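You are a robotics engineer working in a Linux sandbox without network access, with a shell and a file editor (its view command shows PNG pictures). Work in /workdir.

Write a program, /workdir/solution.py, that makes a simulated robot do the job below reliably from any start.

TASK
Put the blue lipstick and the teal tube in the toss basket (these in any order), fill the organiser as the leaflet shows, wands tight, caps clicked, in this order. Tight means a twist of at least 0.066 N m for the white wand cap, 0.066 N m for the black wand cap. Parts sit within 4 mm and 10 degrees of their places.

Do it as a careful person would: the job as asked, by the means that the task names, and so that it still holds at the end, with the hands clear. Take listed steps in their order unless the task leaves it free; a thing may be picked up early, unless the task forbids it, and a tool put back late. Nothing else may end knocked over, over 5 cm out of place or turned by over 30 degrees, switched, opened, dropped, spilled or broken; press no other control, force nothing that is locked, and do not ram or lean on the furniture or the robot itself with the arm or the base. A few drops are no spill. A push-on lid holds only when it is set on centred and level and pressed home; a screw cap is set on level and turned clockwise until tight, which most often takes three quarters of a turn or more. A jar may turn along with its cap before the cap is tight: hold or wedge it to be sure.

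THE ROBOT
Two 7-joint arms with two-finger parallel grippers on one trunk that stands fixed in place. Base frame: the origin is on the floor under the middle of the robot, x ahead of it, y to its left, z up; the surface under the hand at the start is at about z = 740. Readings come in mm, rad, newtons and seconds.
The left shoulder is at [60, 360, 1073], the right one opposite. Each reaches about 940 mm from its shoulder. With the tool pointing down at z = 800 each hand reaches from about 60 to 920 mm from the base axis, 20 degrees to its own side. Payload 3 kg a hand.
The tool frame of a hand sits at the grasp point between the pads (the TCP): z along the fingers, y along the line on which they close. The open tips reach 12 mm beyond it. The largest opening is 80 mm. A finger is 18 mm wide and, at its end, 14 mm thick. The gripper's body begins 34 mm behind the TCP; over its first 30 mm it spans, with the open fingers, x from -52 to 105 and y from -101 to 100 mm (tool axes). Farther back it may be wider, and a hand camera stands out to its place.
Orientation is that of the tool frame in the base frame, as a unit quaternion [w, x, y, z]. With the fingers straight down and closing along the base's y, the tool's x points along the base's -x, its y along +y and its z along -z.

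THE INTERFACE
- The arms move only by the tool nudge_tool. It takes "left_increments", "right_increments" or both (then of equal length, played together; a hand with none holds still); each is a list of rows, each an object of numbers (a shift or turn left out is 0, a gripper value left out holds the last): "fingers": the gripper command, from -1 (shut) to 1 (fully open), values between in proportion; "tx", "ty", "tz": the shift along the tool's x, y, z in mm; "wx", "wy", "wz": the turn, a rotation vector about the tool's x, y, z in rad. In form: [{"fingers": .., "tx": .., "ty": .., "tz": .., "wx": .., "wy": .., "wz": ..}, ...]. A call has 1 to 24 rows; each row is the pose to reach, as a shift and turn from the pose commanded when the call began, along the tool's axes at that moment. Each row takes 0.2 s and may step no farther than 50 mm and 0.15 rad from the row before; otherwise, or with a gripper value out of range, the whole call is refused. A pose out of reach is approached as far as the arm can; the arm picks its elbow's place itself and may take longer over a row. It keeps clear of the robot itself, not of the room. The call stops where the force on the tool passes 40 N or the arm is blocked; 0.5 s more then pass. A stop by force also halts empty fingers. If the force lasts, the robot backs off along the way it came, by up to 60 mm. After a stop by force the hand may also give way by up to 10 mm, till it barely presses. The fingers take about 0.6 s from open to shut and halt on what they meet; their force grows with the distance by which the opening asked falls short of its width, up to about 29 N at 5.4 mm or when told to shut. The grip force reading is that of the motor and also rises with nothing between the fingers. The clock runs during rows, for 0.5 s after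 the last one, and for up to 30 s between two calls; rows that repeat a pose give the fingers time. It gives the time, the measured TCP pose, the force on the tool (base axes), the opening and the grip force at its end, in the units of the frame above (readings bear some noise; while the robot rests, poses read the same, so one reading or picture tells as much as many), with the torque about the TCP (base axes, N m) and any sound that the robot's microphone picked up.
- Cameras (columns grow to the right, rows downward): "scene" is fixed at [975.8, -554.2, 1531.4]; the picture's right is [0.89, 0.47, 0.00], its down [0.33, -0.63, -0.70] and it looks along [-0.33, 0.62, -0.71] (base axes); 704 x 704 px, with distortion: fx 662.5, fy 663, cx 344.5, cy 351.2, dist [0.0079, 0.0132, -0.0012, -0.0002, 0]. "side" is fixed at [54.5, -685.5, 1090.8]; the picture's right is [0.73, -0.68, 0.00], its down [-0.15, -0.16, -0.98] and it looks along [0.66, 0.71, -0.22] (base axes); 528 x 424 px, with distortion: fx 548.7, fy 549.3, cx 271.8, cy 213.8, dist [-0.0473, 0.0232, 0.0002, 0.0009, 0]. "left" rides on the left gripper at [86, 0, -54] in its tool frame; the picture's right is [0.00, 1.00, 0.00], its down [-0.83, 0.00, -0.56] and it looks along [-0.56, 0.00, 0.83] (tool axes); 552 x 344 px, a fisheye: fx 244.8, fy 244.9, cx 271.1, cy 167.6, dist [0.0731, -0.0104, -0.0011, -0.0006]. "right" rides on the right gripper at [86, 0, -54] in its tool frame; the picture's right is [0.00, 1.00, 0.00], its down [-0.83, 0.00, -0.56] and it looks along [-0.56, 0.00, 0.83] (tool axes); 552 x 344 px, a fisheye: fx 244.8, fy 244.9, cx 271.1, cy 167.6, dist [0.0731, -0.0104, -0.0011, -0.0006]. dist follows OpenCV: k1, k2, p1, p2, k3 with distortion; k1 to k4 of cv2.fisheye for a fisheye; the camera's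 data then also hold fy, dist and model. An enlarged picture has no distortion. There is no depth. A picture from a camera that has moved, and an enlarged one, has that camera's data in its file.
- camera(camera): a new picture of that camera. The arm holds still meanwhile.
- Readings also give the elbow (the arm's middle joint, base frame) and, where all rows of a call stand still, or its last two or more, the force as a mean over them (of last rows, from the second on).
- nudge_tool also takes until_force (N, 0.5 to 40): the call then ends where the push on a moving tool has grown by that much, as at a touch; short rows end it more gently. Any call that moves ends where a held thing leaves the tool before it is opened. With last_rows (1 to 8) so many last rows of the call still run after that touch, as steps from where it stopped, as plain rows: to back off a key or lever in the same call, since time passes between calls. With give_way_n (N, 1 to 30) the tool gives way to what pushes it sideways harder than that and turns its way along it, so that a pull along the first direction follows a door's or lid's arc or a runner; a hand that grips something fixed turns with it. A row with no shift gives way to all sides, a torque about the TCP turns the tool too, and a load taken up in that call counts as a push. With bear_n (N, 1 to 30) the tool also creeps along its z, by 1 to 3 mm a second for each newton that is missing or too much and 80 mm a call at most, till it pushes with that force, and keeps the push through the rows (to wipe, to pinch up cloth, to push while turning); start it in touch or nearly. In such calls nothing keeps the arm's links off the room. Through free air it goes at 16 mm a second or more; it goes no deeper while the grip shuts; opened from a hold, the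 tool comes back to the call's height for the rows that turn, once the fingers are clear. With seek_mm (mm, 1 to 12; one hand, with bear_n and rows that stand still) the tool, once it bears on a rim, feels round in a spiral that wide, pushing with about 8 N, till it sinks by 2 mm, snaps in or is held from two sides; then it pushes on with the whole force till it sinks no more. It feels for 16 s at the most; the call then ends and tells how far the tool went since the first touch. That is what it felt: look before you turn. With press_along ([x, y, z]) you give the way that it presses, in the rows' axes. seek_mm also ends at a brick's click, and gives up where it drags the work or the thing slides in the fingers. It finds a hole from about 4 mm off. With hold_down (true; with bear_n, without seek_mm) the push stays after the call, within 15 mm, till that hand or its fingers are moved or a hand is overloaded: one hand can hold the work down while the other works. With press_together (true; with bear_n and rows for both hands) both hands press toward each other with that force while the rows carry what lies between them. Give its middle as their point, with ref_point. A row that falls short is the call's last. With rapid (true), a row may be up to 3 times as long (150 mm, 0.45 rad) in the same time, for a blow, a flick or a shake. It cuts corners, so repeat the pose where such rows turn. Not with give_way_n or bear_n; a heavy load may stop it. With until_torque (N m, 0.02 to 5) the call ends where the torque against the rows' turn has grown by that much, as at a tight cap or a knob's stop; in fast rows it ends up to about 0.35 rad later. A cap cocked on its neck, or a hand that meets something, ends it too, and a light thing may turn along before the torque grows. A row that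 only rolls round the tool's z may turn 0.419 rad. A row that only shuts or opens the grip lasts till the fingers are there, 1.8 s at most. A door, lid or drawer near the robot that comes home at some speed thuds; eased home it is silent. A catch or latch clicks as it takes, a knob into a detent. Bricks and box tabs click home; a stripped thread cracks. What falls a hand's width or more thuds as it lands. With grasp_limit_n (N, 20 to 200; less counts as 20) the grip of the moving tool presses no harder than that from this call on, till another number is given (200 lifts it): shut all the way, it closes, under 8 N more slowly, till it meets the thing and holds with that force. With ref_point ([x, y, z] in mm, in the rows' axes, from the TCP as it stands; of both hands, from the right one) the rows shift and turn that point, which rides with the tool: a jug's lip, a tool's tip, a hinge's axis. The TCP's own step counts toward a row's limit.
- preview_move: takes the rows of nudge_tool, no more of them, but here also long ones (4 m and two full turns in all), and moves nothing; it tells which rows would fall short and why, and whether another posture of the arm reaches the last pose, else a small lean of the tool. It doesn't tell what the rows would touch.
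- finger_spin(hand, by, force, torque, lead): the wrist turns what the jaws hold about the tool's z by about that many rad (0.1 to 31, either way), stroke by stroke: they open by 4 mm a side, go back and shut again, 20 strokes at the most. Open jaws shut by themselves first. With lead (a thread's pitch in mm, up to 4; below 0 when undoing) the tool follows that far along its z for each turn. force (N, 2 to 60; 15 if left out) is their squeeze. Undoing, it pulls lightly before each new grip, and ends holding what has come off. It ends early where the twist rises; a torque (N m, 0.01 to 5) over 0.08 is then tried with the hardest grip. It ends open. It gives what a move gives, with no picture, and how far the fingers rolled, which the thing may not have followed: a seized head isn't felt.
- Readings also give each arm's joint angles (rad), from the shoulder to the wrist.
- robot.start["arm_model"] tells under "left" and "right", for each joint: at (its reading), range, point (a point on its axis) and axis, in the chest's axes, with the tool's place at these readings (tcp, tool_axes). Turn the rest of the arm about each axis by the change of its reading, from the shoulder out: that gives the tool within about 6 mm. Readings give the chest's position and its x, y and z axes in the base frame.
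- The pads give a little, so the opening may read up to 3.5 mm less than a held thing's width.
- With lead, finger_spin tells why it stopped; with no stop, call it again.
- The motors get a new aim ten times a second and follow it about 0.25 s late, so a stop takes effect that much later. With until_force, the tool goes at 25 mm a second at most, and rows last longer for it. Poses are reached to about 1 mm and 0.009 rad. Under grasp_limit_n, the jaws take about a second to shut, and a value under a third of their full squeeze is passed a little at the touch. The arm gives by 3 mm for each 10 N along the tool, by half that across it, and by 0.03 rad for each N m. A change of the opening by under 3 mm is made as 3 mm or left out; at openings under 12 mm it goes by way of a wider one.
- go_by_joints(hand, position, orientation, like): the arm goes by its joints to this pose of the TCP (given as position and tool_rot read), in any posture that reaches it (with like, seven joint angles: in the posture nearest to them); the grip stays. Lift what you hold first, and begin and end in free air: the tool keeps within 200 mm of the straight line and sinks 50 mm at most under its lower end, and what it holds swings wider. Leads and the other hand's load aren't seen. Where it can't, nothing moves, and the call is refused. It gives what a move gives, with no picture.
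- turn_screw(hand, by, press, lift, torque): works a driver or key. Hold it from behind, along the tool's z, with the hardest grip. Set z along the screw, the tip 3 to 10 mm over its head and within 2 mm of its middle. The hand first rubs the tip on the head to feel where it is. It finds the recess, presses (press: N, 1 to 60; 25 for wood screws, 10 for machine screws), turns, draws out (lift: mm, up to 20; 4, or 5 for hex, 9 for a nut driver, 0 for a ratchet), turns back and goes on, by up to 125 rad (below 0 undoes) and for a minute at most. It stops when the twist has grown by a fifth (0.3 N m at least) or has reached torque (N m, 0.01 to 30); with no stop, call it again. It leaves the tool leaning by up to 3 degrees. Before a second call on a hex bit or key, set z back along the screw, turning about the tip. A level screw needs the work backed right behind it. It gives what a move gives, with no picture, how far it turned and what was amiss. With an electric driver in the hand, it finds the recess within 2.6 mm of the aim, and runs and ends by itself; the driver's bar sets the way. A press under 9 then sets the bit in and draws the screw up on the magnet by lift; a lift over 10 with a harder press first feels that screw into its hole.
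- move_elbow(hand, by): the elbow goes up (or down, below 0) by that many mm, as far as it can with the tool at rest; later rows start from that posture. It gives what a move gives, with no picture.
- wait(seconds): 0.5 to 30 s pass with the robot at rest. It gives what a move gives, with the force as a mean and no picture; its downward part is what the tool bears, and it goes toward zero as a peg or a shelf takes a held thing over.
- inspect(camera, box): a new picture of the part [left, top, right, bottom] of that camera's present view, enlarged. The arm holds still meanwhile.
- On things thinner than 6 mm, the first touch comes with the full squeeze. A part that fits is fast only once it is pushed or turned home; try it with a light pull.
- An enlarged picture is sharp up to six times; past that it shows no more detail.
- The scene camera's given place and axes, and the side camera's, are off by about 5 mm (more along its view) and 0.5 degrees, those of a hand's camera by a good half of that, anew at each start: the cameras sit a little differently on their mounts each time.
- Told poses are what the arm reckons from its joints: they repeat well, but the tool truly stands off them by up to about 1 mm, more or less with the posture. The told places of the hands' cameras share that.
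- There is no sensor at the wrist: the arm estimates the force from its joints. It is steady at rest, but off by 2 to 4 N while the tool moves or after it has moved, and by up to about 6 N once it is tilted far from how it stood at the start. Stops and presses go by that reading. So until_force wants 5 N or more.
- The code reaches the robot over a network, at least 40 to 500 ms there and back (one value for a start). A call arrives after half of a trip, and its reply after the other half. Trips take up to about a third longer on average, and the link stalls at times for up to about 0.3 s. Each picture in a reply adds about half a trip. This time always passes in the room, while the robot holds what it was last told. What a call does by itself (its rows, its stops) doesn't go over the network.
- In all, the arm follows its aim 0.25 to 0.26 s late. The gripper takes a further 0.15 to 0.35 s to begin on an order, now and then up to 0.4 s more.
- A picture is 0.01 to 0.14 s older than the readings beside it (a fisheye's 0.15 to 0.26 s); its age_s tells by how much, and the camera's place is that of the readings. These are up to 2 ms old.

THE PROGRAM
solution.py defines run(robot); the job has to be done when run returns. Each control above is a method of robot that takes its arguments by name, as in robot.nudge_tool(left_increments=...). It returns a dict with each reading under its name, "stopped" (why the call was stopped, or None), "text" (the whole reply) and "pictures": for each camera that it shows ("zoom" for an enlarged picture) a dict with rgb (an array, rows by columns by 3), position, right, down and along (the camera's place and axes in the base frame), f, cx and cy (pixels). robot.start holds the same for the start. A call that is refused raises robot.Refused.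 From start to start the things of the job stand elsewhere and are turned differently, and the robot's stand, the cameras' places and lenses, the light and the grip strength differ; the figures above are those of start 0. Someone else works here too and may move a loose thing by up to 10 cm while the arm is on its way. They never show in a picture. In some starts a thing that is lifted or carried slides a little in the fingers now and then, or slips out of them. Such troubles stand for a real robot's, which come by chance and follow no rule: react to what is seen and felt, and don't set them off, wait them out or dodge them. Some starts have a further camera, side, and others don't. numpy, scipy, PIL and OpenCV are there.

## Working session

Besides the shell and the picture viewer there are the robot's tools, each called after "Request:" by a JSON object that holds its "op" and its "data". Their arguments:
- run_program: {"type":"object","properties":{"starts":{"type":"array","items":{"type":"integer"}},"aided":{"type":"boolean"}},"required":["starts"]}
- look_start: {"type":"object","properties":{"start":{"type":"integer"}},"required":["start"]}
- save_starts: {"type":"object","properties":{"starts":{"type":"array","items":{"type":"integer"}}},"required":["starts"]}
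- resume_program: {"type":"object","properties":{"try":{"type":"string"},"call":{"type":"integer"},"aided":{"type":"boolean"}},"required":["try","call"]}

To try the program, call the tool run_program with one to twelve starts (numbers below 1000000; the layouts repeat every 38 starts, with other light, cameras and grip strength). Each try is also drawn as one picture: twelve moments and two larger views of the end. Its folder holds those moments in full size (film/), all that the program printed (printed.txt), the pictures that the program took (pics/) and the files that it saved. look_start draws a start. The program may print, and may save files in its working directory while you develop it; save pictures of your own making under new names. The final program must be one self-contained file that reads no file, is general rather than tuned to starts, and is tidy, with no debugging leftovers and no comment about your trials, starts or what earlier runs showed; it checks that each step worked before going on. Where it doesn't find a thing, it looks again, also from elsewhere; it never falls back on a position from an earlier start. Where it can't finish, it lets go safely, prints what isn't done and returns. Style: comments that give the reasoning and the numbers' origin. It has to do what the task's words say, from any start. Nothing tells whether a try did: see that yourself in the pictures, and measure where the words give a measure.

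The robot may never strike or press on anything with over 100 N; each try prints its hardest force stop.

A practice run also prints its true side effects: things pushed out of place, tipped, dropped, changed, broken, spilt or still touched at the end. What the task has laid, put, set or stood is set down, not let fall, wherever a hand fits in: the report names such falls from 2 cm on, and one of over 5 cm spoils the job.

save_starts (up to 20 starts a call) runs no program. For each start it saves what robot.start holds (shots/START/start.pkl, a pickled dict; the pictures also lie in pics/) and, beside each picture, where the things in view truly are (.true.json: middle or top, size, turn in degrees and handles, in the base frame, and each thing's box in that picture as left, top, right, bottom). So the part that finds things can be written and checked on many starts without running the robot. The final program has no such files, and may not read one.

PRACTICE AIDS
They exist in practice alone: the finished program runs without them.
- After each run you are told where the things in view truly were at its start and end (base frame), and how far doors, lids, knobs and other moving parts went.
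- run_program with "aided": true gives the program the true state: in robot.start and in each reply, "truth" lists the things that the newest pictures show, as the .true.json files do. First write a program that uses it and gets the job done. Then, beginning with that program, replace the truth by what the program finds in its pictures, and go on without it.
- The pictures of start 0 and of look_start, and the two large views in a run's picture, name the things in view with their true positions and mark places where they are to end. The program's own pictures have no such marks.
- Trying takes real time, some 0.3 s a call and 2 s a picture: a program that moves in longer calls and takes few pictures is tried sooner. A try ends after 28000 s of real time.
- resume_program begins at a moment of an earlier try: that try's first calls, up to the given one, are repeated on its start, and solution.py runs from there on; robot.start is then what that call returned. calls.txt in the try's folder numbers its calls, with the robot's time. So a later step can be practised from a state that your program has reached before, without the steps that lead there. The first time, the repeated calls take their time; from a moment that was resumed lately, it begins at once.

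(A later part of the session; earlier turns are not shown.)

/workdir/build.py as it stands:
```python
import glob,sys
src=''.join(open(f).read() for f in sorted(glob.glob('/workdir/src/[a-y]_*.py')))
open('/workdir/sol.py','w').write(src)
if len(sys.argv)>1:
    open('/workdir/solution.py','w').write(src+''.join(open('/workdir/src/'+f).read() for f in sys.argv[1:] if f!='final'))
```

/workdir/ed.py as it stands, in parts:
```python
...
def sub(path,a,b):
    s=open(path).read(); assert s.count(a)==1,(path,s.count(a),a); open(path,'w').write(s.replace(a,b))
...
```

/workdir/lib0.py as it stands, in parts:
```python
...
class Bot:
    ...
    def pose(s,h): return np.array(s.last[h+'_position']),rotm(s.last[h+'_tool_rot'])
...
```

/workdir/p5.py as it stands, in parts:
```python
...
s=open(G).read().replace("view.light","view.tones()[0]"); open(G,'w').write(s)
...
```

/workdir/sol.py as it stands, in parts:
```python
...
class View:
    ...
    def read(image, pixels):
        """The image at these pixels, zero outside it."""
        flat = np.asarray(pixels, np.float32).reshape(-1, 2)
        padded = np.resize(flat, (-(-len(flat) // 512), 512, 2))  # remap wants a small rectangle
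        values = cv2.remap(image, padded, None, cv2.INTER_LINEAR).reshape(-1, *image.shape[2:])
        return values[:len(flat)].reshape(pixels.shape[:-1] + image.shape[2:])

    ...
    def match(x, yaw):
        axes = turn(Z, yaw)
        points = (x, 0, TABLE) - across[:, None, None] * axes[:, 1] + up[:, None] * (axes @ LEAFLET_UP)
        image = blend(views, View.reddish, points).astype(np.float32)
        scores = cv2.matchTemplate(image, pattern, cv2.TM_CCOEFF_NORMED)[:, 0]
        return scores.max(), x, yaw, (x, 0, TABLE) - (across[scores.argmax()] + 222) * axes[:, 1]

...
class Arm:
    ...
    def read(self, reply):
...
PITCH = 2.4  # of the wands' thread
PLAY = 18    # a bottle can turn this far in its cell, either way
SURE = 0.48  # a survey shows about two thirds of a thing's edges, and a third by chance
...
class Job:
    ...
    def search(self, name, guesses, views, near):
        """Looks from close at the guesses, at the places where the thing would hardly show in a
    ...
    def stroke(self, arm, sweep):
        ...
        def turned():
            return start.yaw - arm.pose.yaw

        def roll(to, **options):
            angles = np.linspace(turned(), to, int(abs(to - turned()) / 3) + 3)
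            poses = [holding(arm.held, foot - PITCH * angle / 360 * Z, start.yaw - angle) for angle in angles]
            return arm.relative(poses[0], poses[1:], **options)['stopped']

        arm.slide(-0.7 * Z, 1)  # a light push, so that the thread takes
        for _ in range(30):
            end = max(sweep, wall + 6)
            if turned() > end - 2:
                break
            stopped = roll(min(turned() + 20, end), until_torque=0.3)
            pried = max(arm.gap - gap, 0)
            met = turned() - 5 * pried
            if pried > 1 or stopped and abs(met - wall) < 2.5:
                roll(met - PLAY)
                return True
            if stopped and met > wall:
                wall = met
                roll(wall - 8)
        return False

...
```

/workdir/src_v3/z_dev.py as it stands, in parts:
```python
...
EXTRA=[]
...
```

```bash
cd /workdir; for x in 031_start114:603 028_start99:415 027_start94:450 026_start14:642 023_start0:417; do r=${x%:*}; n=${x#*:}; echo "--- $r"; sed -n "$((n-12)),$((n+5))p" runs/$r/log.txt | sed -E "s/J [-0-9. ]+e[0-9]+//; s/\{'until_torque': 0.3\}/UT/" | cut -c1-190; done
```

```text
--- 031_start114
    #659 examine black wand cap q 0.75 shift [-0.6  0.2 -0. ] 
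  grip black wand cap right [660.5  26.8 846.1] yaw 85 tilt 0 cost 2.9
      #660 r 3 rows  f=-0.32 [660.9, 26.9, 876.3] y-5 F [1.3, 1.5, 0.5] M -0.05 gap 27.6  
      #661 r 18 rows   [660.4, 27.0, 873.0] y85 F [0.3, -1.5, 2.4] M 0.04 gap 27.6  
    #663 examine black wand cap q 0.76 shift [ 0.4  0.7 -0. ] 
      #664 r 1 rows   [661.5, 27.0, 871.1] y84 F [0.7, -1.3, 2.3] M 0.11 gap 27.6  
      #665 r 6 rows {'until_force': 8}  [660.4, 27.8, 846.2] y84 F [0.5, 0.0, 2.0] M 0.24 gap 27.6  
      #666 r 3 rows {'grasp_limit_n': 20} f=-1.00 [660.5, 28.0, 846.2] y84 F [0.6, -0.4, 2.1] M 0.26 gap 18.7  
  gripped True 18.7
      #668 r 1 rows   [660.6, 28.0, 846.2] y84 F [0.3, -0.7, 3.9] M 0.26 gap 18.7  
      #669 r 8 rows UT  [660.8, 27.8, 846.0] y65 F [1.3, -0.6, 4.5] M 0.45 gap 18.7  
      #670 r 8 rows UT  [661.2, 27.4, 845.7] y45 F [5.2, 0.6, 4.5] M 0.42 gap 22.1  
      #671 r 13 rows   [660.2, 27.7, 845.8] y79 F [-0.1, -0.6, 2.0] M 0.08 gap 22.1  
  stroke done True yaw 79 tip z 761.7
      #672 r 3 rows  f=-0.30 [660.2, 27.9, 845.4] y79 F [0.7, 1.3, 1.0] M 0.15 gap 28.1  
      #673 r 4 rows   [660.2, 27.5, 875.7] y79 F [0.5, -0.2, -0.1] M 0.0 gap 28.1  
    #675 examine black wand cap q 0.54 shift [ 0. -0.  0.] 
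== #675 t=1160 gold lipstick
--- 028_start99
  grip white wand cap right [607.  184.8 846.1] yaw 198 tilt 0 cost 2.3
      #478 r 3 rows  f=-0.32 [606.3, 184.3, 876.0] y15 F [-0.7, 1.8, 1.3] M -0.02 gap 27.5  
      #479 r 24 rows   [607.1, 185.1, 882.0] y-184 F [-1.7, 0.7, 1.6] M -0.01 gap 27.5  
      #480 r 6 rows   [607.2, 184.6, 873.6] y-162 F [-2.4, 1.5, 1.1] M 0.14 gap 27.5  
    #482 examine white wand cap q 0.71 shift [-1.7 -0.6  0. ] err [-1.7 -0.8  0.1] dyaw 0 ttilt 0
      #483 r 1 rows   [605.0, 184.4, 870.9] y-164 F [-1.6, 0.6, 0.9] M 0.15 gap 27.5  
      #484 r 5 rows {'until_force': 8}  [605.3, 184.3, 847.2] y-164 F [-1.2, 2.4, 1.9] M 0.12 gap 27.5  
      #485 r 3 rows {'grasp_limit_n': 20} f=-1.00 [605.2, 184.2, 847.0] y-164 F [-1.3, 2.5, 2.0] M 0.13 gap 18.7  
  gripped True 18.7
      #487 r 1 rows   [605.2, 184.3, 846.9] y-164 F [-1.5, 2.5, 4.2] M 0.13 gap 18.7  
      #488 r 8 rows UT  [605.1, 184.8, 846.8] y-183 F [-1.6, 2.6, 2.6] M 0.4 gap 18.7  
      #489 r 8 rows UT  [605.2, 185.2, 846.5] y-203 F [-1.1, 4.2, 3.7] M 0.39 gap 21.3  
      #490 r 12 rows   [605.5, 184.3, 846.4] y-173 F [-3.3, 2.1, 3.4] M 0.13 gap 21.1  
  stroke done True yaw 187 tip z 761.5
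      #491 r 3 rows  f=-0.32 [605.7, 184.3, 845.5] y-173 F [-0.8, 0.4, 0.2] M 0.12 gap 27.3  
      #492 r 4 rows   [604.6, 184.3, 876.3] y-172 F [-1.5, 1.0, 0.7] M 0.06 gap 27.3  
    #495 examine white wand cap q 0.51 shift [ 0.4 -1.   0. ] err [-1.3 -1.9  0.1] dyaw -7 ttilt 0
== #495 t=993 black wand cap
--- 027_start94
  grip black wand cap right [686.3  54.3 846.1] yaw 209 tilt 0 cost 2.0
      #473 r 3 rows  f=-0.32 [685.1, 54.1, 876.1] y31 F [0.6, 0.6, 0.4] M -0.02 gap 27.4  
      #474 r 24 rows   [686.6, 54.2, 881.5] y-166 F [0.7, 0.1, 0.6] M -0.06 gap 27.4  
      #475 r 5 rows   [685.9, 54.1, 873.2] y-152 F [0.0, 0.3, 1.4] M -0.03 gap 27.4  
    #477 examine black wand cap q 0.87 shift [-1.3  0.3 -0. ] 
      #478 r 1 rows   [685.8, 55.3, 871.1] y-149 F [0.2, -0.4, 1.2] M 0.09 gap 27.4  
      #479 r 6 rows {'until_force': 8}  [684.4, 54.2, 846.2] y-149 F [0.6, 0.4, 0.9] M 0.07 gap 27.4  
      #480 r 3 rows {'grasp_limit_n': 20} f=-1.00 [684.4, 54.4, 846.2] y-149 F [0.7, 0.3, 1.6] M 0.09 gap 18.5  
  gripped True 18.5
      #482 r 1 rows   [684.4, 54.4, 846.2] y-149 F [0.6, 0.4, 1.4] M 0.1 gap 18.5  
      #483 r 8 rows UT  [684.3, 54.5, 846.1] y-168 F [0.3, -0.3, 1.7] M 0.22 gap 18.5  
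      #484 r 8 rows UT  [684.2, 54.6, 846.1] y-188 F [0.8, 0.7, 0.0] M 0.34 gap 21.8  
      #485 r 13 rows   [684.4, 54.1, 846.0] y-154 F [-0.4, -0.6, 1.0] M -0.01 gap 21.8  
  stroke done True yaw 206 tip z 761.9
      #486 r 3 rows  f=-0.30 [684.3, 54.2, 846.1] y-154 F [-0.4, -0.5, 0.9] M 0.02 gap 27.7  
      #487 r 4 rows   [684.7, 53.9, 875.5] y-154 F [0.6, 0.0, 0.5] M -0.05 gap 27.7  
    #489 examine black wand cap q 0.52 shift [ 0.6 -0.7  0. ] 
== #489 t=868 gold lipstick
--- 026_start14
    #772 examine black wand cap q 0.76 shift [ 1.  1. -0.] 
  grip black wand cap right [660.6  35.4 846.1] yaw 96 tilt 0 cost 3.0
      #773 r 3 rows  f=-0.32 [660.2, 34.9, 875.8] y3 F [-3.6, -1.8, 0.0] M 0.09 gap 27.6  
      #774 r 18 rows   [660.7, 34.8, 873.6] y-264 F [-3.1, -1.6, 3.4] M -0.01 gap 27.6  
    #776 examine black wand cap q 0.87 shift [-0.3 -0.3 -0. ] 
      #777 r 1 rows   [660.0, 35.0, 871.2] y-266 F [-2.1, -0.4, 1.2] M 0.01 gap 27.6  
      #778 r 6 rows {'until_force': 8}  [660.6, 35.7, 846.7] y-267 F [-3.1, -1.3, 1.9] M 0.14 gap 27.6  
      #779 r 3 rows {'grasp_limit_n': 20} f=-1.00 [660.4, 35.8, 846.6] y-267 F [-3.2, -1.0, 1.8] M 0.13 gap 18.6  
  gripped True 18.6
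      #781 r 1 rows   [660.4, 35.8, 846.5] y-267 F [-3.5, -1.3, 4.1] M 0.14 gap 18.6  
      #782 r 8 rows UT  [660.5, 35.8, 846.4] y74 F [-2.9, -1.8, 4.6] M 0.32 gap 18.6  
      #783 r 8 rows UT  [660.8, 35.8, 846.1] y54 F [-5.9, 1.1, 4.7] M 0.47 gap 21.3  
      #784 r 12 rows   [660.5, 35.7, 846.0] y85 F [-4.5, 1.4, 0.5] M 0.08 gap 20.7  
  stroke done True yaw 85 tip z 761.5
      #785 r 3 rows  f=-0.33 [660.8, 36.3, 845.0] y85 F [-2.4, -0.6, 0.8] M 0.1 gap 26.6  
      #786 r 4 rows   [660.8, 35.6, 876.7] y85 F [-1.1, -0.4, -0.9] M 0.15 gap 26.6  
    #788 examine black wand cap q 0.68 shift [-0.2 -0.8  0. ] 
== #788 t=1470 gold lipstick
--- 023_start0
    #454 examine white wand cap q 0.78 shift [-0.5  0.5 -0. ] err [-1.1  0.3  0.1] dyaw 1 ttilt 0 like 0.76
  grip white wand cap right [668.9 106.3 846.1] yaw 86 tilt 0 cost 3.2
      #455 r 3 rows  f=-0.32 [668.9, 105.5, 875.7] y-5 F [1.2, 3.4, -1.6] M -0.13 gap 27.6  
      #456 r 18 rows   [669.1, 106.7, 872.8] y87 F [2.5, -0.3, 1.0] M -0.12 gap 27.6  
    #458 examine white wand cap q 0.72 shift [ 0.2  0.2 -0. ] err [-0.9  0.5  0.1] dyaw 1 ttilt 0 like 0.29
      #459 r 1 rows   [669.1, 106.5, 870.5] y86 F [2.0, -0.6, 0.8] M 0.02 gap 27.6  
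      #460 r 5 rows {'until_force': 8}  [669.4, 106.1, 846.8] y86 F [1.2, 2.7, 1.7] M 0.05 gap 27.6  
      #461 r 3 rows {'grasp_limit_n': 20} f=-1.00 [669.2, 106.1, 846.4] y86 F [1.3, 2.5, 1.6] M 0.05 gap 18.5  
  gripped True 18.5
      #463 r 1 rows   [669.2, 106.1, 846.4] y86 F [1.2, 2.6, 1.6] M 0.05 gap 18.5  
      #464 r 8 rows UT  [669.4, 105.9, 846.2] y66 F [2.5, 1.2, 1.1] M 0.21 gap 18.5  
      #465 r 8 rows UT  [669.4, 106.0, 846.2] y46 F [4.4, 0.9, 1.6] M 0.48 gap 21.7  
      #466 r 13 rows   [669.0, 106.4, 846.2] y80 F [3.3, 1.6, 0.3] M 0.03 gap 21.7  
  stroke done True yaw 80 tip z 761.9
      #467 r 3 rows  f=-0.31 [669.0, 106.3, 846.2] y79 F [3.2, 1.8, 0.4] M 0.03 gap 27.6  
      #468 r 3 rows   [668.9, 106.4, 875.4] y79 F [1.5, 1.9, -1.3] M -0.03 gap 27.6  
    #470 examine white wand cap q 0.40 shift [-0.8 -0.4 -0. ] err [-0.5  0.5  0.1] dyaw -15 ttilt 0 like 0.32
== #470 t=789 black wand cap
```

```bash
cd /workdir; sed -n 353,370p runs/032_start128/log.txt | sed -E "s/J [-0-9. ]+e[0-9]+//; s/\{'until_torque': 0.3\}/UT/" | cut -c1-190; cat > t58.py <<'E'
import glob,re,ast,numpy as np
w=lambda a,p=90:(a+p/2)%p-p/2
for f in sorted(glob.glob('runs/0[23]*/log.txt')):
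    L=open(f).read().split('\n')
    fin=[l for l in L if l.startswith('FINAL')]
    if not fin: continue
    T={x[0]:x for x in ast.literal_eval(fin[0][6:])}
    if 'marble organiser' not in T: continue
    o=T['marble organiser'][2]
    for i,l in enumerate(L):
        m=re.match(r'  grip (white|black) wand cap',l)
        if m: who=m[1]
        if l.startswith('  stroke done True'):
            j=i
            while not L[j].startswith('  gripped'): j-=1
            seq=[re.search(r' y(\S+) .* M (\S+) gap (\S+)',x) for x in L[j+1:i]]
            ex=[x for x in L[i:i+8] if 'examine' in x][:1]
            b='pink lip cream' if who=='white' else 'purple lip cream'
            print(f[5:-8],who[0],'B%+d'%w(T[b][2]-o),'g',L[j].split()[-1],' '.join('%d/%s/%s'%(w(float(s[1])-o),s[2],s[3]) for s in seq if s)[-95:],'|',re.search(r'dyaw \S+',ex[0])[0] if ex and 'dyaw' in ex[0] else '')
E
python t58.py | tail -100 | cut -c1-150
```

```text
  grip white wand cap right [658.5 116.3 846.1] yaw 91 tilt 0 cost 3.1
      #396 r 3 rows  f=-0.32 [657.8, 116.2, 875.8] y1 F [-1.5, -0.4, -3.1] M 0.01 gap 27.6  
      #397 r 18 rows   [658.8, 116.1, 872.8] y-269 F [-2.6, -3.6, -1.6] M 0.03 gap 27.6  
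    #399 examine white wand cap q 0.73 shift [-0.6 -0.2 -0. ] err [-0.1  1.2  0.1] dyaw 0 ttilt 0
      #400 r 1 rows   [657.3, 116.1, 870.8] y-268 F [-0.8, -3.0, -1.8] M 0.03 gap 27.6  
      #401 r 5 rows {'until_force': 8}  [659.2, 116.1, 846.5] y-268 F [-2.4, -3.2, -0.2] M 0.1 gap 27.6  
      #402 r 3 rows {'grasp_limit_n': 20} f=-1.00 [658.5, 116.4, 846.7] y-268 F [-1.6, -3.9, -0.1] M -0.01 gap 18.5  
  gripped True 18.5
      #404 r 1 rows   [658.5, 116.4, 846.6] y-268 F [-2.3, -4.2, 1.8] M 0.0 gap 18.5  
      #405 r 8 rows UT  [658.8, 116.3, 846.5] y72 F [-2.2, -2.5, 0.5] M 0.17 gap 18.5  
      #406 r 8 rows UT  [658.4, 116.1, 846.5] y70 F [-2.5, -2.5, -1.0] M 0.35 gap 18.5  ['stopped in row 3 (right hand): the torque grew by the amount asked; th']
      #407 r 4 rows   [658.2, 116.4, 846.5] y78 F [-1.0, -2.2, -0.9] M 0.29 gap 18.5  
      #408 r 8 rows UT  [658.5, 116.3, 846.5] y58 F [1.0, -0.7, -1.4] M 0.36 gap 20.6  
      #409 r 11 rows   [658.8, 116.1, 846.7] y86 F [-0.7, -1.7, -1.0] M 0.05 gap 18.5  
  stroke done True yaw 86 tip z 762.1
      #410 r 3 rows  f=-0.39 [658.9, 116.5, 846.6] y86 F [-0.4, -1.2, -0.9] M 0.01 gap 24.5  
      #411 r 3 rows   [658.5, 116.1, 875.6] y86 F [-1.8, -1.3, -1.8] M 0.1 gap 24.5  
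    #413 examine white wand cap q 0.81 shift [-0.6 -0.9 -0. ] err [-0.1  0.7  0.1] dyaw 1 ttilt 0Traceback (most recent call last):
  File "/workdir/t58.py", line 15, in <module>
    while not L[j].startswith('  gripped'): j-=1
              ~^^^
IndexError: list index out of range
```

```bash
cd /workdir; sed -i "s/while not L\[j\].startswith('  gripped'): j-=1/while j>0 and not L[j].startswith('  gripped'): j-=1\n            if j==0: continue/" t58.py; python t58.py | tail -100 | cut -c1-140
```

```text
022_start16 w B-1 g 18.6 -2/-0.02/18.6 -18/0.08/18.6 -11/-0.1/18.6 -18/-0.03/18.6 0/-0.01/18.6 | dyaw -1
022_start23 w B+0 g 18.5 1/-0.11/18.5 -19/0.02/18.6 -10/-0.11/18.6 -19/-0.02/18.6 -1/-0.09/18.6 | dyaw -1
022_start23 b B-1 g 18.6 0/-0.03/18.6 -19/0.13/18.6 -11/0.06/18.6 -20/0.1/18.6 -2/0.05/18.6 | 
022_start28 w B-2 g 18.6 1/-0.06/18.6 -19/0.06/18.6 -21/0.18/18.6 -13/0.03/18.6 -22/0.16/18.6 -4/-0.11/18.6 | dyaw 0
022_start28 b B+0 g 18.6 3/0.05/18.6 -17/0.14/18.6 -22/0.2/18.8 -13/-0.13/18.6 -20/0.1/18.6 -2/0.08/18.6 | 
022_start29 w B+14 g 18.6 4/-0.17/18.6 -16/0.03/18.6 -36/0.13/21.9 -2/-0.12/21.9 | dyaw -1
022_start29 b B-2 g 18.6 -0.1/18.6 10/-0.04/18.6 -10/-0.02/18.6 -23/0.06/18.9 -14/-0.03/18.6 -22/0.03/18.6 -4/-0.06/18.6 | 
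022_start34 w B-2 g 18.6 2/0.16/18.6 -18/0.26/18.6 -22/0.28/19.1 -12/0.13/18.6 -21/0.27/18.6 -3/0.15/18.6 | dyaw 0
022_start34 b B-2 g 18.6 0/0.3/18.6 -19/0.42/18.6 -12/0.35/18.6 -23/0.39/19.1 -3/0.12/18.6 | 
022_start7 w B+0 g 18.6 3/0.2/18.6 -16/0.24/18.6 -21/0.4/18.9 -12/0.24/18.6 -19/0.48/18.6 -1/0.38/18.6 | dyaw 0
022_start7 b B+0 g 18.6 1/0.16/18.6 -8/0.34/18.6 -1/0.22/18.6 -15/0.36/18.6 -8/0.11/18.6 -16/0.42/18.6 3/0.2/18.6 | 
023_start0 w B+14 g 18.5 2/0.05/18.5 -18/0.21/18.5 -38/0.48/21.7 -4/0.03/21.7 | dyaw -15
023_start0 b B-1 g 18.5 1/0.15/18.5 -19/0.08/18.5 -21/0.27/18.9 -11/0.06/18.5 -19/0.29/18.5 -2/0.1/18.5 | 
023_start16 w B+0 g 18.6 0/-0.15/18.6 -19/0.15/18.6 -11/-0.11/18.6 -22/0.04/18.6 -4/0.04/18.6 | dyaw 2
023_start16 b B-5 g 18.6 8/0.04/18.6 -12/0.07/18.6 -31/0.31/20.3 -6/0.02/18.4 | 
023_start22 w B-3 g 18.5 5/0.14/18.5 -15/0.21/18.5 -27/0.42/19.7 -3/-0.1/18.5 | dyaw 2
023_start22 b B-1 g 18.5 4/0.17/18.5 -15/0.2/18.5 -20/0.37/18.5 -13/0.04/18.5 -20/0.16/18.5 -2/-0.14/18.5 | 
023_start28 w B-1 g 18.6 2/0.06/18.6 -17/0.12/18.6 -22/0.1/18.8 -14/-0.18/18.6 -21/0.02/18.6 -3/-0.12/18.6 | dyaw 0
023_start28 b B-1 g 18.6 6 33/0.04/18.6 13/0.15/18.6 -7/0.16/18.6 -21/0.26/18.6 -13/0.06/18.6 -21/0.21/18.6 -3/0.23/18.6 | 
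023_start36 w B-1 g 18.5 4/0.13/18.5 -16/0.17/18.5 -21/0.21/18.5 -13/0.13/18.5 -21/0.31/18.5 -3/-0.01/18.5 | dyaw 1
023_start36 b B-1 g 18.5 9/0.23/18.5 -11/0.22/18.5 -19/0.23/18.5 -11/0.12/18.5 -19/0.28/18.5 -1/0.09/18.5 | 
023_start5 w B-1 g 18.6 7/-0.07/18.6 -13/0.15/18.6 -20/0.38/18.6 -12/0.06/18.6 -20/0.31/18.6 -2/-0.03/18.6 | dyaw 0
023_start5 b B-2 g 18.6 1/0.07/18.6 -19/0.14/18.6 -21/0.27/18.6 -14/0.14/18.6 -21/0.3/18.6 -3/0.11/18.6 | 
023_start8 w B-1 g 18.6 5/0.05/18.6 -15/0.18/18.6 -18/0.25/18.6 -11/0.0/18.6 -18/0.16/18.6 0/-0.04/18.6 | dyaw -0
023_start8 b B-1 g 18.6 0/0.08/18.6 -19/0.21/18.6 -11/0.05/18.6 -20/0.19/18.6 -2/0.02/18.6 | 
026_start14 w B+0 g 18.6 3/-0.12/18.6 -17/0.04/18.6 -20/0.2/18.6 -12/-0.05/18.6 -19/0.04/18.6 -1/-0.15/18.6 | dyaw 0
026_start14 b B+9 g 18.6 3/0.14/18.6 -16/0.32/18.6 -36/0.47/21.3 -5/0.08/20.7 | 
026_start2 w B-1 g 18.5 -1/-0.24/18.5 -18/-0.12/18.5 -10/-0.21/18.5 -18/0.05/18.5 0/-0.16/18.5 | dyaw -0
026_start2 b B+0 g 18.5 4/-0.15/18.5 -16/-0.13/18.5 -21/0.0/18.5 -13/-0.06/18.5 -22/0.02/18.9 -2/-0.09/18.5 | 
027_start79 w B-1 g 18.7 0/0.46/18.7 -20/0.32/18.7 -21/0.48/18.7 -14/0.27/18.7 -22/0.46/18.7 -4/0.31/18.7 | dyaw 0
027_start79 b B-1 g 18.7 3/0.43/18.7 -17/0.47/18.7 -20/0.47/18.7 -13/0.19/18.7 -20/0.32/18.7 -2/0.24/18.7 | 
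027_start80 w B-1 g 18.7 -0.14/18.7 1/-0.14/18.7 -19/-0.06/18.7 -21/0.05/18.7 -14/-0.28/18.7 -20/-0.12/18.7 -2/-0.2/18.7 | dyaw -0
027_start80 b B-2 g 18.7 6/-0.26/18.7 -14/-0.24/18.7 -21/-0.14/18.7 -13/-0.22/18.7 -23/-0.06/19.0 -4/-0.34/18.7 | 
027_start82 w B-1 g 18.6 10/0.14/18.6 -10/0.11/18.6 -19/0.17/18.6 -11/0.1/18.6 -20/0.24/18.6 -2/-0.06/18.6 | dyaw 0
027_start82 b B-1 g 18.6 1/-0.01/18.6 -18/0.08/18.6 -20/0.06/18.7 -12/-0.13/18.6 -20/0.05/18.6 -2/-0.15/18.6 | dyaw 9
027_start85 w B-2 g 18.6 19/0.05/18.6 -39/-0.17/18.6 31/-0.1/18.6 11/-0.19/18.6 -9/0.03/18.6 -27/0.17/19.7 -3/-0.17/18.6 | dyaw 0
027_start85 b B-1 g 18.6 3/0.2/18.6 -17/0.21/18.6 -21/0.16/18.6 -13/0.21/18.6 -22/0.22/18.9 -3/0.22/18.6 | 
027_start87 w B-1 g 18.5 3/0.23/18.5 -17/0.17/18.5 -22/0.23/18.6 -13/0.11/18.6 -22/0.14/18.6 -4/0.11/18.6 | dyaw 0
027_start87 b B-2 g 18.5 1/0.1/18.5 -19/0.23/18.5 -21/0.34/18.6 -12/0.15/18.6 -21/0.31/18.6 -2/0.06/18.6 | 
027_start89 w B-1 g 18.6 7/0.22/18.6 -13/0.15/18.6 -21/0.16/18.9 -11/0.07/18.6 -20/0.2/18.6 -3/-0.02/18.6 | dyaw 1
027_start89 b B-1 g 18.6 7/0.13/18.6 -12/0.12/18.6 -21/0.27/18.6 -14/0.02/18.6 -21/0.31/18.6 -3/0.18/18.6 | 
027_start94 w B-1 g 18.5 4/0.1/18.5 -16/0.11/18.5 -21/0.22/18.5 -13/-0.12/18.5 -20/-0.07/18.5 -2/-0.06/18.5 | dyaw -0
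027_start94 b B+14 g 18.5 -2/0.1/18.5 -21/0.22/18.5 -41/0.34/21.8 -7/-0.01/21.8 | 
028_start100 w B-1 g 18.6 2/0.14/18.6 -18/0.07/18.6 -21/0.21/18.9 -12/0.05/18.6 -20/0.01/18.9 -1/-0.04/18.6 | dyaw 0
028_start100 b B-1 g 18.6 5/0.05/18.6 -15/0.08/18.6 -20/0.1/18.6 -13/-0.1/18.6 -20/-0.1/18.6 -2/-0.16/18.6 | 
028_start101 w B-2 g 18.5 0/-0.03/18.5 -19/0.24/18.5 -11/0.05/18.5 -20/0.31/18.5 -2/-0.07/18.5 | dyaw -0
028_start101 b B-1 g 18.5 -5/0.05/18.5 -19/0.13/18.5 -11/-0.05/18.5 -19/0.11/18.5 -1/-0.08/18.5 | 
028_start102 w B-2 g 18.5 6/-0.06/18.5 -13/-0.02/18.5 -21/0.13/18.5 -13/-0.16/18.5 -24/0.08/19.2 -3/-0.21/18.5 | dyaw 1
028_start102 b B-2 g 18.5 -5/-0.15/18.5 -22/0.07/18.5 -14/-0.1/18.5 -22/0.05/18.5 -5/-0.17/18.5 | 
028_start103 w B-2 g 18.5 2/-0.21/18.5 2/-0.1/18.5 -17/0.03/18.5 -21/0.02/18.8 -12/-0.03/18.5 -20/0.02/18.5 -2/-0.08/18.5 | dyaw 0
028_start103 b B-1 g 18.5 9/0.11/18.5 -10/-0.03/18.5 -22/-0.01/18.8 -13/0.05/18.5 -21/0.14/18.5 -3/0.09/18.5 | dyaw -17
028_start96 w B-4 g 18.6 3/0.32/18.6 -17/0.09/18.6 -20/0.22/18.6 -12/0.18/18.6 -31/0.3/20.5 -5/-0.02/18.6 | dyaw 0
028_start96 b B+0 g 18.6 1/0.08/18.6 -18/0.08/18.6 -20/0.17/18.6 -12/-0.1/18.6 -20/0.05/18.6 -2/-0.07/18.6 | 
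028_start97 w B+0 g 18.4 4 -6/-0.07/18.4 2/0.0/18.4 -18/-0.01/18.6 -21/0.04/19.0 -11/-0.1/18.6 -19/0.08/18.6 0/0.01/18.6 | dyaw 0
028_start97 b B+1 g 18.4 0.22/18.4 -15/-0.01/18.4 -7/-0.08/18.4 -19/-0.16/18.6 -10/-0.21/18.6 -19/0.01/18.6 0/-0.28/18.6 | 
028_start99 w B+10 g 18.7 3/0.13/18.7 -16/0.4/18.7 -36/0.39/21.3 -6/0.13/21.1 | dyaw -7
028_start99 b B-1 g 18.7 2/-0.01/18.7 -18/0.12/18.7 -22/0.2/18.9 -14/-0.03/18.7 -20/0.14/18.7 -3/0.13/18.7 | 
030_start106 w B-2 g 18.5 -4/-0.23/18.5 -20/0.01/18.5 -12/-0.01/18.5 -21/-0.03/18.5 -3/-0.05/18.5 | dyaw 1
030_start106 b B-1 g 18.5 2/0.0/18.5 -18/-0.03/18.5 -20/0.09/18.5 -12/-0.17/18.5 -20/-0.04/18.5 -2/-0.22/18.5 | 
030_start108 w B+0 g 18.5 1/0.24/18.5 -19/0.2/18.5 -20/0.24/18.6 -12/0.03/18.5 -20/0.22/18.6 -2/0.26/18.6 | dyaw 0
030_start108 b B-1 g 18.5 4/0.17/18.5 -16/0.14/18.5 -20/0.21/18.6 -11/0.09/18.6 -20/0.25/18.6 -2/0.12/18.6 | 
030_start109 w B-1 g 18.7 4/0.25/18.7 -15/0.27/18.7 -20/0.26/18.7 -12/0.05/18.7 -19/0.2/18.7 -1/0.1/18.7 | dyaw 2
030_start109 b B-1 g 18.7 1/-0.05/18.7 -19/0.17/18.7 -22/0.21/19.1 -12/-0.03/18.7 -20/0.17/18.7 -2/-0.06/18.7 | 
030_start113 w B+0 g 18.6 -3/-0.01/18.6 -19/-0.05/18.6 -11/-0.18/18.6 -18/-0.06/18.6 0/-0.1/18.6 | dyaw 0
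030_start113 b B+0 g 18.6 1/-0.16/18.6 -19/-0.06/18.6 -22/-0.03/18.9 -13/-0.2/18.6 -20/-0.02/18.6 -2/-0.26/18.6 | 
030_start136 w B-2 g 18.6 0/0.16/18.6 -20/0.3/18.6 -23/0.19/19.0 -14/0.07/18.6 -21/0.21/18.6 -3/0.07/18.6 | dyaw 0
030_start136 b B-1 g 18.6 -1/0.07/18.6 -20/0.16/18.6 -12/0.12/18.6 -20/0.2/18.6 -2/0.12/18.6 | 
031_start107 w B-1 g 18.7 30/-0.03/18.7 10/0.06/18.7 -10/0.1/18.7 -19/0.04/18.7 -11/-0.06/18.7 -19/0.18/18.7 -1/0.03/18.7 | dyaw -0
031_start107 b B-1 g 18.7 2/-0.08/18.7 -19/0.07/18.7 -20/0.13/18.7 -13/-0.08/18.7 -20/0.1/18.7 -2/-0.2/18.7 | 
031_start111 w B-2 g 18.7 -2/-0.02/18.7 -20/0.1/18.7 -12/-0.02/18.7 -20/0.11/18.7 -2/-0.06/18.7 | dyaw -1
031_start111 b B-2 g 18.7 0/-0.02/18.7 -19/0.13/18.7 -24/0.2/19.2 -14/-0.08/18.7 -20/0.13/18.7 -3/-0.01/18.7 | 
031_start114 w B-1 g 18.7 -1/0.1/18.7 -20/0.26/18.7 -12/0.12/18.7 -20/0.24/18.7 -3/0.11/18.7 | dyaw 0
031_start114 b B+14 g 18.7 0/0.26/18.7 -19/0.45/18.7 -39/0.42/22.1 -5/0.08/22.1 | 
031_start118 w B-1 g 18.6 3/0.09/18.6 -17/0.24/18.6 -24/0.31/19.2 -13/0.01/18.6 -20/0.11/18.6 -3/-0.08/18.6 | dyaw -0
031_start118 b B-1 g 18.6 1/0.19/18.6 -19/0.09/18.6 -21/0.14/18.6 -13/-0.02/18.6 -21/0.27/18.6 -3/0.03/18.6 | 
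031_start121 w B-1 g 18.5 -1/0.05/18.5 -20/0.2/18.5 -12/0.21/18.5 -21/0.21/18.6 -3/0.06/18.5 | dyaw 1
031_start121 b B-2 g 18.5 1/0.08/18.5 -18/0.3/18.5 -20/0.34/18.8 -11/0.08/18.6 -22/0.22/19.0 -2/-0.13/18.5 | 
031_start124 w B-1 g 18.5 1/0.11/18.5 -18/0.25/18.5 -23/0.29/18.9 -13/0.01/18.5 -21/0.18/18.5 -3/-0.01/18.5 | dyaw -0
031_start124 b B-2 g 18.5 6/0.23/18.5 -14/0.29/18.5 -24/0.41/18.9 -14/0.13/18.5 -21/0.17/18.5 -4/-0.01/18.5 | 
031_start127 w B-1 g 18.6 3/0.13/18.6 -17/0.25/18.6 -23/0.25/18.9 -14/0.01/18.6 -22/0.27/18.6 -3/0.05/18.6 | dyaw -0
031_start127 b B-1 g 18.6 6/-0.09/18.6 -14/0.06/18.6 -19/0.09/18.6 -11/-0.09/18.6 -19/-0.1/18.6 -1/-0.03/18.6 | 
031_start129 w B-2 g 18.7 -0.06/18.7 -12/0.24/18.7 -4/0.05/18.7 -21/0.13/18.7 -13/-0.13/18.7 -20/-0.05/18.7 -3/-0.17/18.7 | dyaw 2
031_start129 b B-2 g 18.7 3/0.07/18.7 -16/0.12/18.7 -20/0.13/18.7 -12/0.08/18.7 -21/0.3/18.7 -3/0.04/18.7 | 
032_start115 w B-1 g 18.4 3/0.04/18.4 -10/0.21/18.4 -2/0.18/18.4 -19/0.06/18.4 -11/0.13/18.4 -20/0.14/18.4 -2/0.02/18.4 | dyaw 0
032_start115 b B-2 g 18.4 2/0.24/18.4 -18/0.13/18.4 -21/0.08/18.4 -12/0.0/18.4 -21/0.13/18.4 -3/-0.01/18.4 | 
032_start116 w B-2 g 18.6 1/-0.32/18.6 -18/-0.19/18.6 -22/-0.17/18.6 -14/-0.25/18.6 -22/-0.05/18.6 -4/-0.2/18.6 | dyaw 0
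032_start116 b B-1 g 18.6 2/-0.18/18.6 -18/-0.12/18.6 -21/-0.16/18.6 -13/-0.22/18.6 -20/-0.11/18.6 -2/-0.04/18.6 | 
032_start119 w B-1 g 18.5 2/0.16/18.5 -18/0.17/18.5 -20/0.28/18.5 -12/0.1/18.5 -19/0.16/18.5 -2/0.06/18.5 | dyaw 1
032_start119 b B-2 g 18.5 8/0.07/18.5 -12/0.17/18.5 -19/0.14/18.5 -12/0.07/18.5 -21/0.09/18.7 -2/0.11/18.5 | 
032_start128 w B-4 g 18.5 1/0.0/18.5 -19/0.17/18.5 -21/0.35/18.5 -13/0.29/18.5 -33/0.36/20.6 -5/0.05/18.5 | dyaw 1
032_start128 b B-2 g 18.5 5 19/0.01/18.5 -1/-0.03/18.5 -20/0.13/18.5 -22/0.3/18.5 -14/0.13/18.5 -22/0.2/18.5 -4/0.11/18.5 | 
032_start130 w B-1 g 18.6 -1/0.07/18.6 -18/0.05/18.6 -10/0.05/18.6 -19/0.16/18.6 -1/0.12/18.6 | dyaw 0
032_start130 b B-1 g 18.6 1/0.11/18.6 -19/0.23/18.6 -21/0.27/18.6 -13/0.01/18.6 -21/0.23/18.6 -3/0.16/18.6 | 
032_start132 w B-1 g 18.6 1/0.19/18.6 -19/0.11/18.6 -20/0.21/18.6 -13/0.05/18.6 -20/0.2/18.6 -2/0.2/18.6 | dyaw 0
032_start132 b B-1 g 18.6 4/-0.07/18.6 -16/0.03/18.6 -23/0.18/18.9 -14/-0.21/18.6 -21/-0.02/18.6 -3/-0.12/18.6 | 
032_start140 w B-2 g 18.6 10/-0.14/18.6 -10/-0.01/18.6 -20/0.02/18.6 -12/-0.22/18.6 -20/0.01/18.6 -2/-0.2/18.6 | dyaw 2
032_start140 b B-1 g 18.6 0/-0.19/18.6 -19/-0.07/18.6 -24/-0.07/19.2 -13/-0.24/18.6 -20/0.04/18.6 -2/-0.28/18.6 | 
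```

```bash
cd /workdir; cat > p16.py <<'E'
from ed import *
sub(F,"""pries the jaws apart instead, a mm for every 5 degrees.\"\"\"""","""pries the jaws apart instead, a mm for every 6 degrees that it lags.\"\"\"""")
sub(F,"""            return start.yaw - arm.pose.yaw

""","""            return start.yaw - arm.pose.yaw

        def lag():
            return 6 * max(arm.gap - gap, 0)

""")
sub(F,"""            pried = max(arm.gap - gap, 0)
            met = turned() - 5 * pried
            if pried > 1 or stopped and abs(met - wall) < 2.5:
                roll(met - PLAY)
                return True
""","""            met = turned() - lag()
            if lag() > 6 or stopped and abs(met - wall) < 2.5:
                for _ in range(3):  # on the way back the jaws may shut square on the cap again, or stay askew
                    if turned() - lag() > met - PLAY + 2:
                        roll(met - PLAY + lag())
                return True
""")
sub(F,"PLAY = 18 ","PLAY = 19 ")
E
python p16.py; cat > src/z_pry.txt <<'E'
def _pry(spy,keep):
    r=spy.r
    class P:
        start=r.start; Refused=r.Refused
        def __getattr__(s,k):
            def call(**a):
                if 'until_torque' in a: a['until_torque']=3
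                return getattr(r,k)(**a)
            return call
    spy.r=P()
EXTRA.append(_pry)
E
grep -n "torque\|PLAY" mock.py | head; python build.py z_dev.py z_pry.txt; export OMP_NUM_THREADS=1; timeout 400 python mock.py 17 2>&1 | tail -5
```

```text
41:    def nudge_tool(s,left_increments=None,right_increments=None,until_force=None,until_torque=None,grasp_limit_n=None):
65:                    if s.turned[H.name]>558: s.tight.add(H.name); stop='torque' if until_torque else None
17 15/15 778 calls 62s  [] extra [] [] []
```

Request:
{"op": "run_program", "data": {"starts": [207,208,209,210], "aided": true}}

```text
start 207: the program ran to its end; ended at 1415 s after 785 calls; force stops 0; side effects: none; picture: runs/036_start207/film.png
truly, at the start (base frame, mm): blue lipstick middle [667.0, 316.0, 770.0], turned 16.0 degrees; toss basket top [472.0, -133.0, 742.0], turned -134.0 degrees; teal tube middle [771.0, 361.0, 781.0], turned -88.0 degrees; marble organiser middle [602.0, 91.0, 755.0], turned -91.0 degrees; gold satin lipstick middle [702.0, 446.0, 774.0], turned -154.0 degrees; black satin lipstick middle [726.0, 164.0, 774.0], turned -149.0 degrees; red satin lipstick middle [729.0, 254.0, 774.0], turned 135.0 degrees; green satin lipstick middle [584.0, 222.0, 778.0], turned -84.0 degrees; pink lip cream middle [480.0, -3.0, 773.0], turned 25.0 degrees; orange lip cream middle [591.0, -76.0, 789.0], turned -98.0 degrees; purple lip cream middle [724.0, 16.0, 773.0], turned -45.0 degrees; brown lip cream middle [674.0, -78.0, 789.0], turned -118.0 degrees; gold lipstick cap middle [581.0, 284.0, 762.0], turned 90.0 degrees; black lipstick cap middle [774.0, 13.0, 762.0], turned 7.0 degrees; red lipstick cap middle [699.0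, 68.0, 762.0], turned -7.0 degrees; white wand cap middle [692.0, -133.0, 795.0], turned -86.0 degrees
truly, at the end (base frame, mm): blue lipstick middle [489.0, -116.0, 772.0], turned 98.0 degrees; toss basket top [472.0, -133.0, 742.0], turned -135.0 degrees; teal tube middle [455.0, -149.0, 783.0], turned -90.0 degrees; marble organiser middle [603.0, 90.0, 755.0], turned -91.0 degrees; gold satin lipstick middle [583.0, 151.0, 784.0], turned 69.0 degrees; black satin lipstick middle [582.0, 112.0, 784.0], turned -23.0 degrees; red satin lipstick middle [582.0, 70.0, 784.0], turned -125.0 degrees; green satin lipstick middle [582.0, 31.0, 788.0], turned 24.0 degrees; pink lip cream middle [629.0, 149.0, 783.0], turned 0.0 degrees; orange lip cream middle [629.0, 110.0, 799.0], turned -91.0 degrees; purple lip cream middle [629.0, 69.0, 783.0], turned -2.0 degrees; brown lip cream middle [628.0, 31.0, 799.0], turned -91.0 degrees; gold lipstick cap middle [583.0, 151.0, 804.0], turned -162.0 degrees; black lipstick cap middle [582.0, 112.0, 804.0], turned 34.0 degrees; red lipstick cap middle [582.0, 70.0, 804.0], turned 172.0 degrees; white wand cap middle [629.0, 149.0, 805.0], turned 90.0 degrees
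All is in its place.
done 15/15 calls 785 real 1484 cpu 118

start 208: the program ran to its end; ended at 1507 s after 746 calls; force stops 0; side effects: none; picture: runs/036_start208/film.png
truly, at the start (base frame, mm): blue lipstick middle [565.0, 460.0, 770.0], turned 37.0 degrees; toss basket top [673.0, -174.0, 742.0], turned -172.0 degrees; teal tube middle [680.0, 262.0, 781.0], turned -79.0 degrees; marble organiser middle [687.0, 88.0, 755.0], turned -147.0 degrees; gold satin lipstick middle [506.0, 331.0, 774.0], turned -155.0 degrees; black satin lipstick middle [748.0, 467.0, 774.0], turned 101.0 degrees; red satin lipstick middle [512.0, 219.0, 774.0], turned -118.0 degrees; green satin lipstick middle [753.0, 300.0, 778.0], turned 103.0 degrees; pink lip cream middle [552.0, 114.0, 773.0], turned -21.0 degrees; orange lip cream middle [598.0, -40.0, 789.0], turned -117.0 degrees; purple lip cream middle [533.0, -151.0, 773.0], turned 162.0 degrees; brown lip cream middle [656.0, -54.0, 789.0], turned -93.0 degrees; gold lipstick cap middle [585.0, 276.0, 762.0], turned 163.0 degrees; black lipstick cap middle [553.0, 6.0, 762.0], turned 167.0 degrees; red lipstick cap middle [589.0, 353.0, 762.0], turned -79.0 degrees; white wand cap middle [730.0, -40.0, 795.0], turned -86.0 degrees
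truly, at the end (base frame, mm): blue lipstick middle [697.0, -171.0, 772.0], turned -144.0 degrees; toss basket top [673.0, -174.0, 742.0], turned -172.0 degrees; teal tube middle [649.0, -177.0, 783.0], turned -170.0 degrees; marble organiser middle [687.0, 87.0, 755.0], turned -147.0 degrees; gold satin lipstick middle [727.0, 137.0, 784.0], turned -105.0 degrees; black satin lipstick middle [693.0, 116.0, 784.0], turned -1.0 degrees; red satin lipstick middle [659.0, 94.0, 784.0], turned 79.0 degrees; green satin lipstick middle [625.0, 72.0, 788.0], turned 90.0 degrees; pink lip cream middle [751.0, 98.0, 783.0], turned -57.0 degrees; orange lip cream middle [719.0, 77.0, 799.0], turned -147.0 degrees; purple lip cream middle [684.0, 54.0, 783.0], turned -148.0 degrees; brown lip cream middle [651.0, 34.0, 799.0], turned -149.0 degrees; gold lipstick cap middle [727.0, 137.0, 804.0], turned -146.0 degrees; black lipstick cap middle [693.0, 116.0, 804.0], turned 119.0 degrees; red lipstick cap middle [659.0, 94.0, 804.0], turned -141.0 degrees; white wand cap middle [751.0, 98.0, 805.0], turned -146.0 degrees
All is in its place.
done 15/15 calls 746 real 1535 cpu 112

start 209: the program ran to its end; ended at 1302 s after 804 calls; force stops 0; side effects: none; picture: runs/036_start209/film.png
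truly, at the start (base frame, mm): blue lipstick middle [764.0, 266.0, 770.0], turned 62.0 degrees; toss basket top [596.0, -241.0, 742.0], turned 19.0 degrees; teal tube middle [641.0, 338.0, 781.0], turned -109.0 degrees; marble organiser middle [549.0, 53.0, 755.0], turned -85.0 degrees; gold satin lipstick middle [808.0, 56.0, 774.0], turned -98.0 degrees; black satin lipstick middle [780.0, 98.0, 774.0], turned -12.0 degrees; red satin lipstick middle [609.0, 201.0, 774.0], turned -14.0 degrees; green satin lipstick middle [658.0, 279.0, 778.0], turned 11.0 degrees; pink lip cream middle [707.0, -21.0, 773.0], turned -12.0 degrees; orange lip cream middle [776.0, -9.0, 789.0], turned -95.0 degrees; purple lip cream middle [638.0, -69.0, 773.0], turned -41.0 degrees; brown lip cream middle [723.0, -186.0, 789.0], turned -58.0 degrees; gold lipstick cap middle [389.0, 251.0, 762.0], turned 17.0 degrees; black lipstick cap middle [764.0, 308.0, 762.0], turned 109.0 degrees; red lipstick cap middle [479.0, 339.0, 762.0], turned 143.0 degrees; white wand cap middle [764.0, -80.0, 795.0], turned -81.0 degrees
truly, at the end (base frame, mm): blue lipstick middle [619.0, -233.0, 772.0], turned 12.0 degrees; toss basket top [596.0, -241.0, 742.0], turned 19.0 degrees; teal tube middle [575.0, -249.0, 783.0], turned -45.0 degrees; marble organiser middle [550.0, 53.0, 755.0], turned -85.0 degrees; gold satin lipstick middle [524.0, 112.0, 784.0], turned -49.0 degrees; black satin lipstick middle [528.0, 72.0, 784.0], turned 63.0 degrees; red satin lipstick middle [531.0, 32.0, 784.0], turned 102.0 degrees; green satin lipstick middle [534.0, -7.0, 788.0], turned 106.0 degrees; pink lip cream middle [570.0, 116.0, 783.0], turned 94.0 degrees; orange lip cream middle [574.0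, 76.0, 799.0], turned 5.0 degrees; purple lip cream middle [579.0, 35.0, 783.0], turned 96.0 degrees; brown lip cream middle [580.0, -5.0, 799.0], turned 5.0 degrees; gold lipstick cap middle [524.0, 112.0, 804.0], turned -113.0 degrees; black lipstick cap middle [528.0, 72.0, 804.0], turned 117.0 degrees; red lipstick cap middle [531.0, 32.0, 804.0], turned 144.0 degrees; white wand cap middle [570.0, 116.0, 805.0], turned 95.0 degrees
All is in its place.
done 15/15 calls 804 real 1400 cpu 118

start 210: the program ran to its end; ended at 1279 s after 782 calls; force stops 0; side effects: none; picture: runs/036_start210/film.png
truly, at the start (base frame, mm): blue lipstick middle [648.0, 74.0, 770.0], turned -117.0 degrees; toss basket top [532.0, -69.0, 742.0], turned 47.0 degrees; teal tube middle [679.0, 298.0, 781.0], turned -44.0 degrees; marble organiser middle [764.0, 120.0, 755.0], turned 80.0 degrees; gold satin lipstick middle [559.0, 137.0, 774.0], turned -138.0 degrees; black satin lipstick middle [447.0, 176.0, 774.0], turned 43.0 degrees; red satin lipstick middle [542.0, 351.0, 774.0], turned -22.0 degrees; green satin lipstick middle [613.0, 273.0, 778.0], turned 179.0 degrees; pink lip cream middle [779.0, -236.0, 773.0], turned 161.0 degrees; orange lip cream middle [694.0, -32.0, 789.0], turned -81.0 degrees; purple lip cream middle [566.0, 63.0, 773.0], turned -73.0 degrees; brown lip cream middle [614.0, -174.0, 789.0], turned -76.0 degrees; gold lipstick cap middle [667.0, 168.0, 762.0], turned -175.0 degrees; black lipstick cap middle [841.0, 283.0, 762.0], turned 78.0 degrees; red lipstick cap middle [640.0, -47.0, 762.0], turned 120.0 degrees; white wand cap middle [790.0, -125.0, 795.0], turned -82.0 degrees
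truly, at the end (base frame, mm): blue lipstick middle [547.0, -50.0, 772.0], turned 140.0 degrees; toss basket top [532.0, -69.0, 742.0], turned 47.0 degrees; teal tube middle [515.0, -87.0, 783.0], turned -90.0 degrees; marble organiser middle [764.0, 120.0, 755.0], turned 80.0 degrees; gold satin lipstick middle [775.0, 58.0, 784.0], turned -95.0 degrees; black satin lipstick middle [782.0, 97.0, 784.0], turned 106.0 degrees; red satin lipstick middle [787.0, 137.0, 784.0], turned 15.0 degrees; green satin lipstick middle [794.0, 175.0, 788.0], turned -106.0 degrees; pink lip cream middle [729.0, 66.0, 783.0], turned -101.0 degrees; orange lip cream middle [734.0, 104.0, 799.0], turned -99.0 degrees; purple lip cream middle [742.0, 144.0, 783.0], turned 169.0 degrees; brown lip cream middle [748.0, 184.0, 799.0], turned -99.0 degrees; gold lipstick cap middle [775.0, 58.0, 804.0], turned 173.0 degrees; black lipstick cap middle [782.0, 97.0, 804.0], turned 84.0 degrees; red lipstick cap middle [787.0, 137.0, 804.0], turned 90.0 degrees; white wand cap middle [729.0, 66.0, 805.0], turned 79.0 degrees
All is in its place.
done 15/15 calls 782 real 1362 cpu 101
```

```bash
cd /workdir; python t58.py | grep ^036 | cut -c1-160; grep -E "TROUBLE|!!" runs/036_*/log.txt | grep -v "moved.*\(cream\|lipstick\|cap\|tube\)" | head; grep -c "!!" runs/036_*/log.txt
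```

```text
036_start207 w B+1 g 18.7 -38/-0.23/18.7 31/-0.01/18.7 12/-0.06/18.7 -8/-0.09/18.7 -28/0.33/20.2 -10/0.0/18.7 0/0.14/18.7 | dyaw -0
036_start207 b B-1 g 18.7 3/-0.15/18.7 -17/0.19/18.7 -36/0.37/21.6 -18/-0.12/21.6 | 
036_start208 w B+0 g 18.5 8/-0.14/18.5 -12/-0.25/18.5 -31/0.28/20.5 -13/-0.02/18.5 0/-0.01/18.5 | dyaw 0
036_start208 b B-1 g 18.5 10/-0.05/18.5 -10/-0.03/18.5 -29/0.35/20.0 -12/-0.13/18.5 -1/-0.15/18.5 | 
036_start209 w B-1 g 18.5 3/0.16/18.5 -16/0.03/18.5 -36/0.48/21.5 -18/0.11/21.5 | dyaw -11
036_start209 b B+1 g 18.5 2/0.28/18.5 -18/0.32/18.5 -38/0.34/21.8 -20/0.09/21.5 -17/0.05/21.5 | 
036_start210 w B-1 g 18.4 33/-0.15/18.4 13/-0.02/18.4 -7/0.0/18.4 -26/0.28/19.4 44/0.22/22.7 -28/-0.1/22.3 -25/-0.25/22.3 | dyaw -15
036_start210 b B-1 g 18.4 1/-0.15/18.4 -19/0.0/18.4 -38/0.27/21.6 -20/-0.03/21.6 | 
runs/036_start210/log.txt:  TROUBLE #594 the black lipstick is hidden
runs/036_start210/log.txt:  TROUBLE #627 the red lipstick is hidden
runs/036_start207/log.txt:0
runs/036_start208/log.txt:0
runs/036_start209/log.txt:0
runs/036_start210/log.txt:0
```

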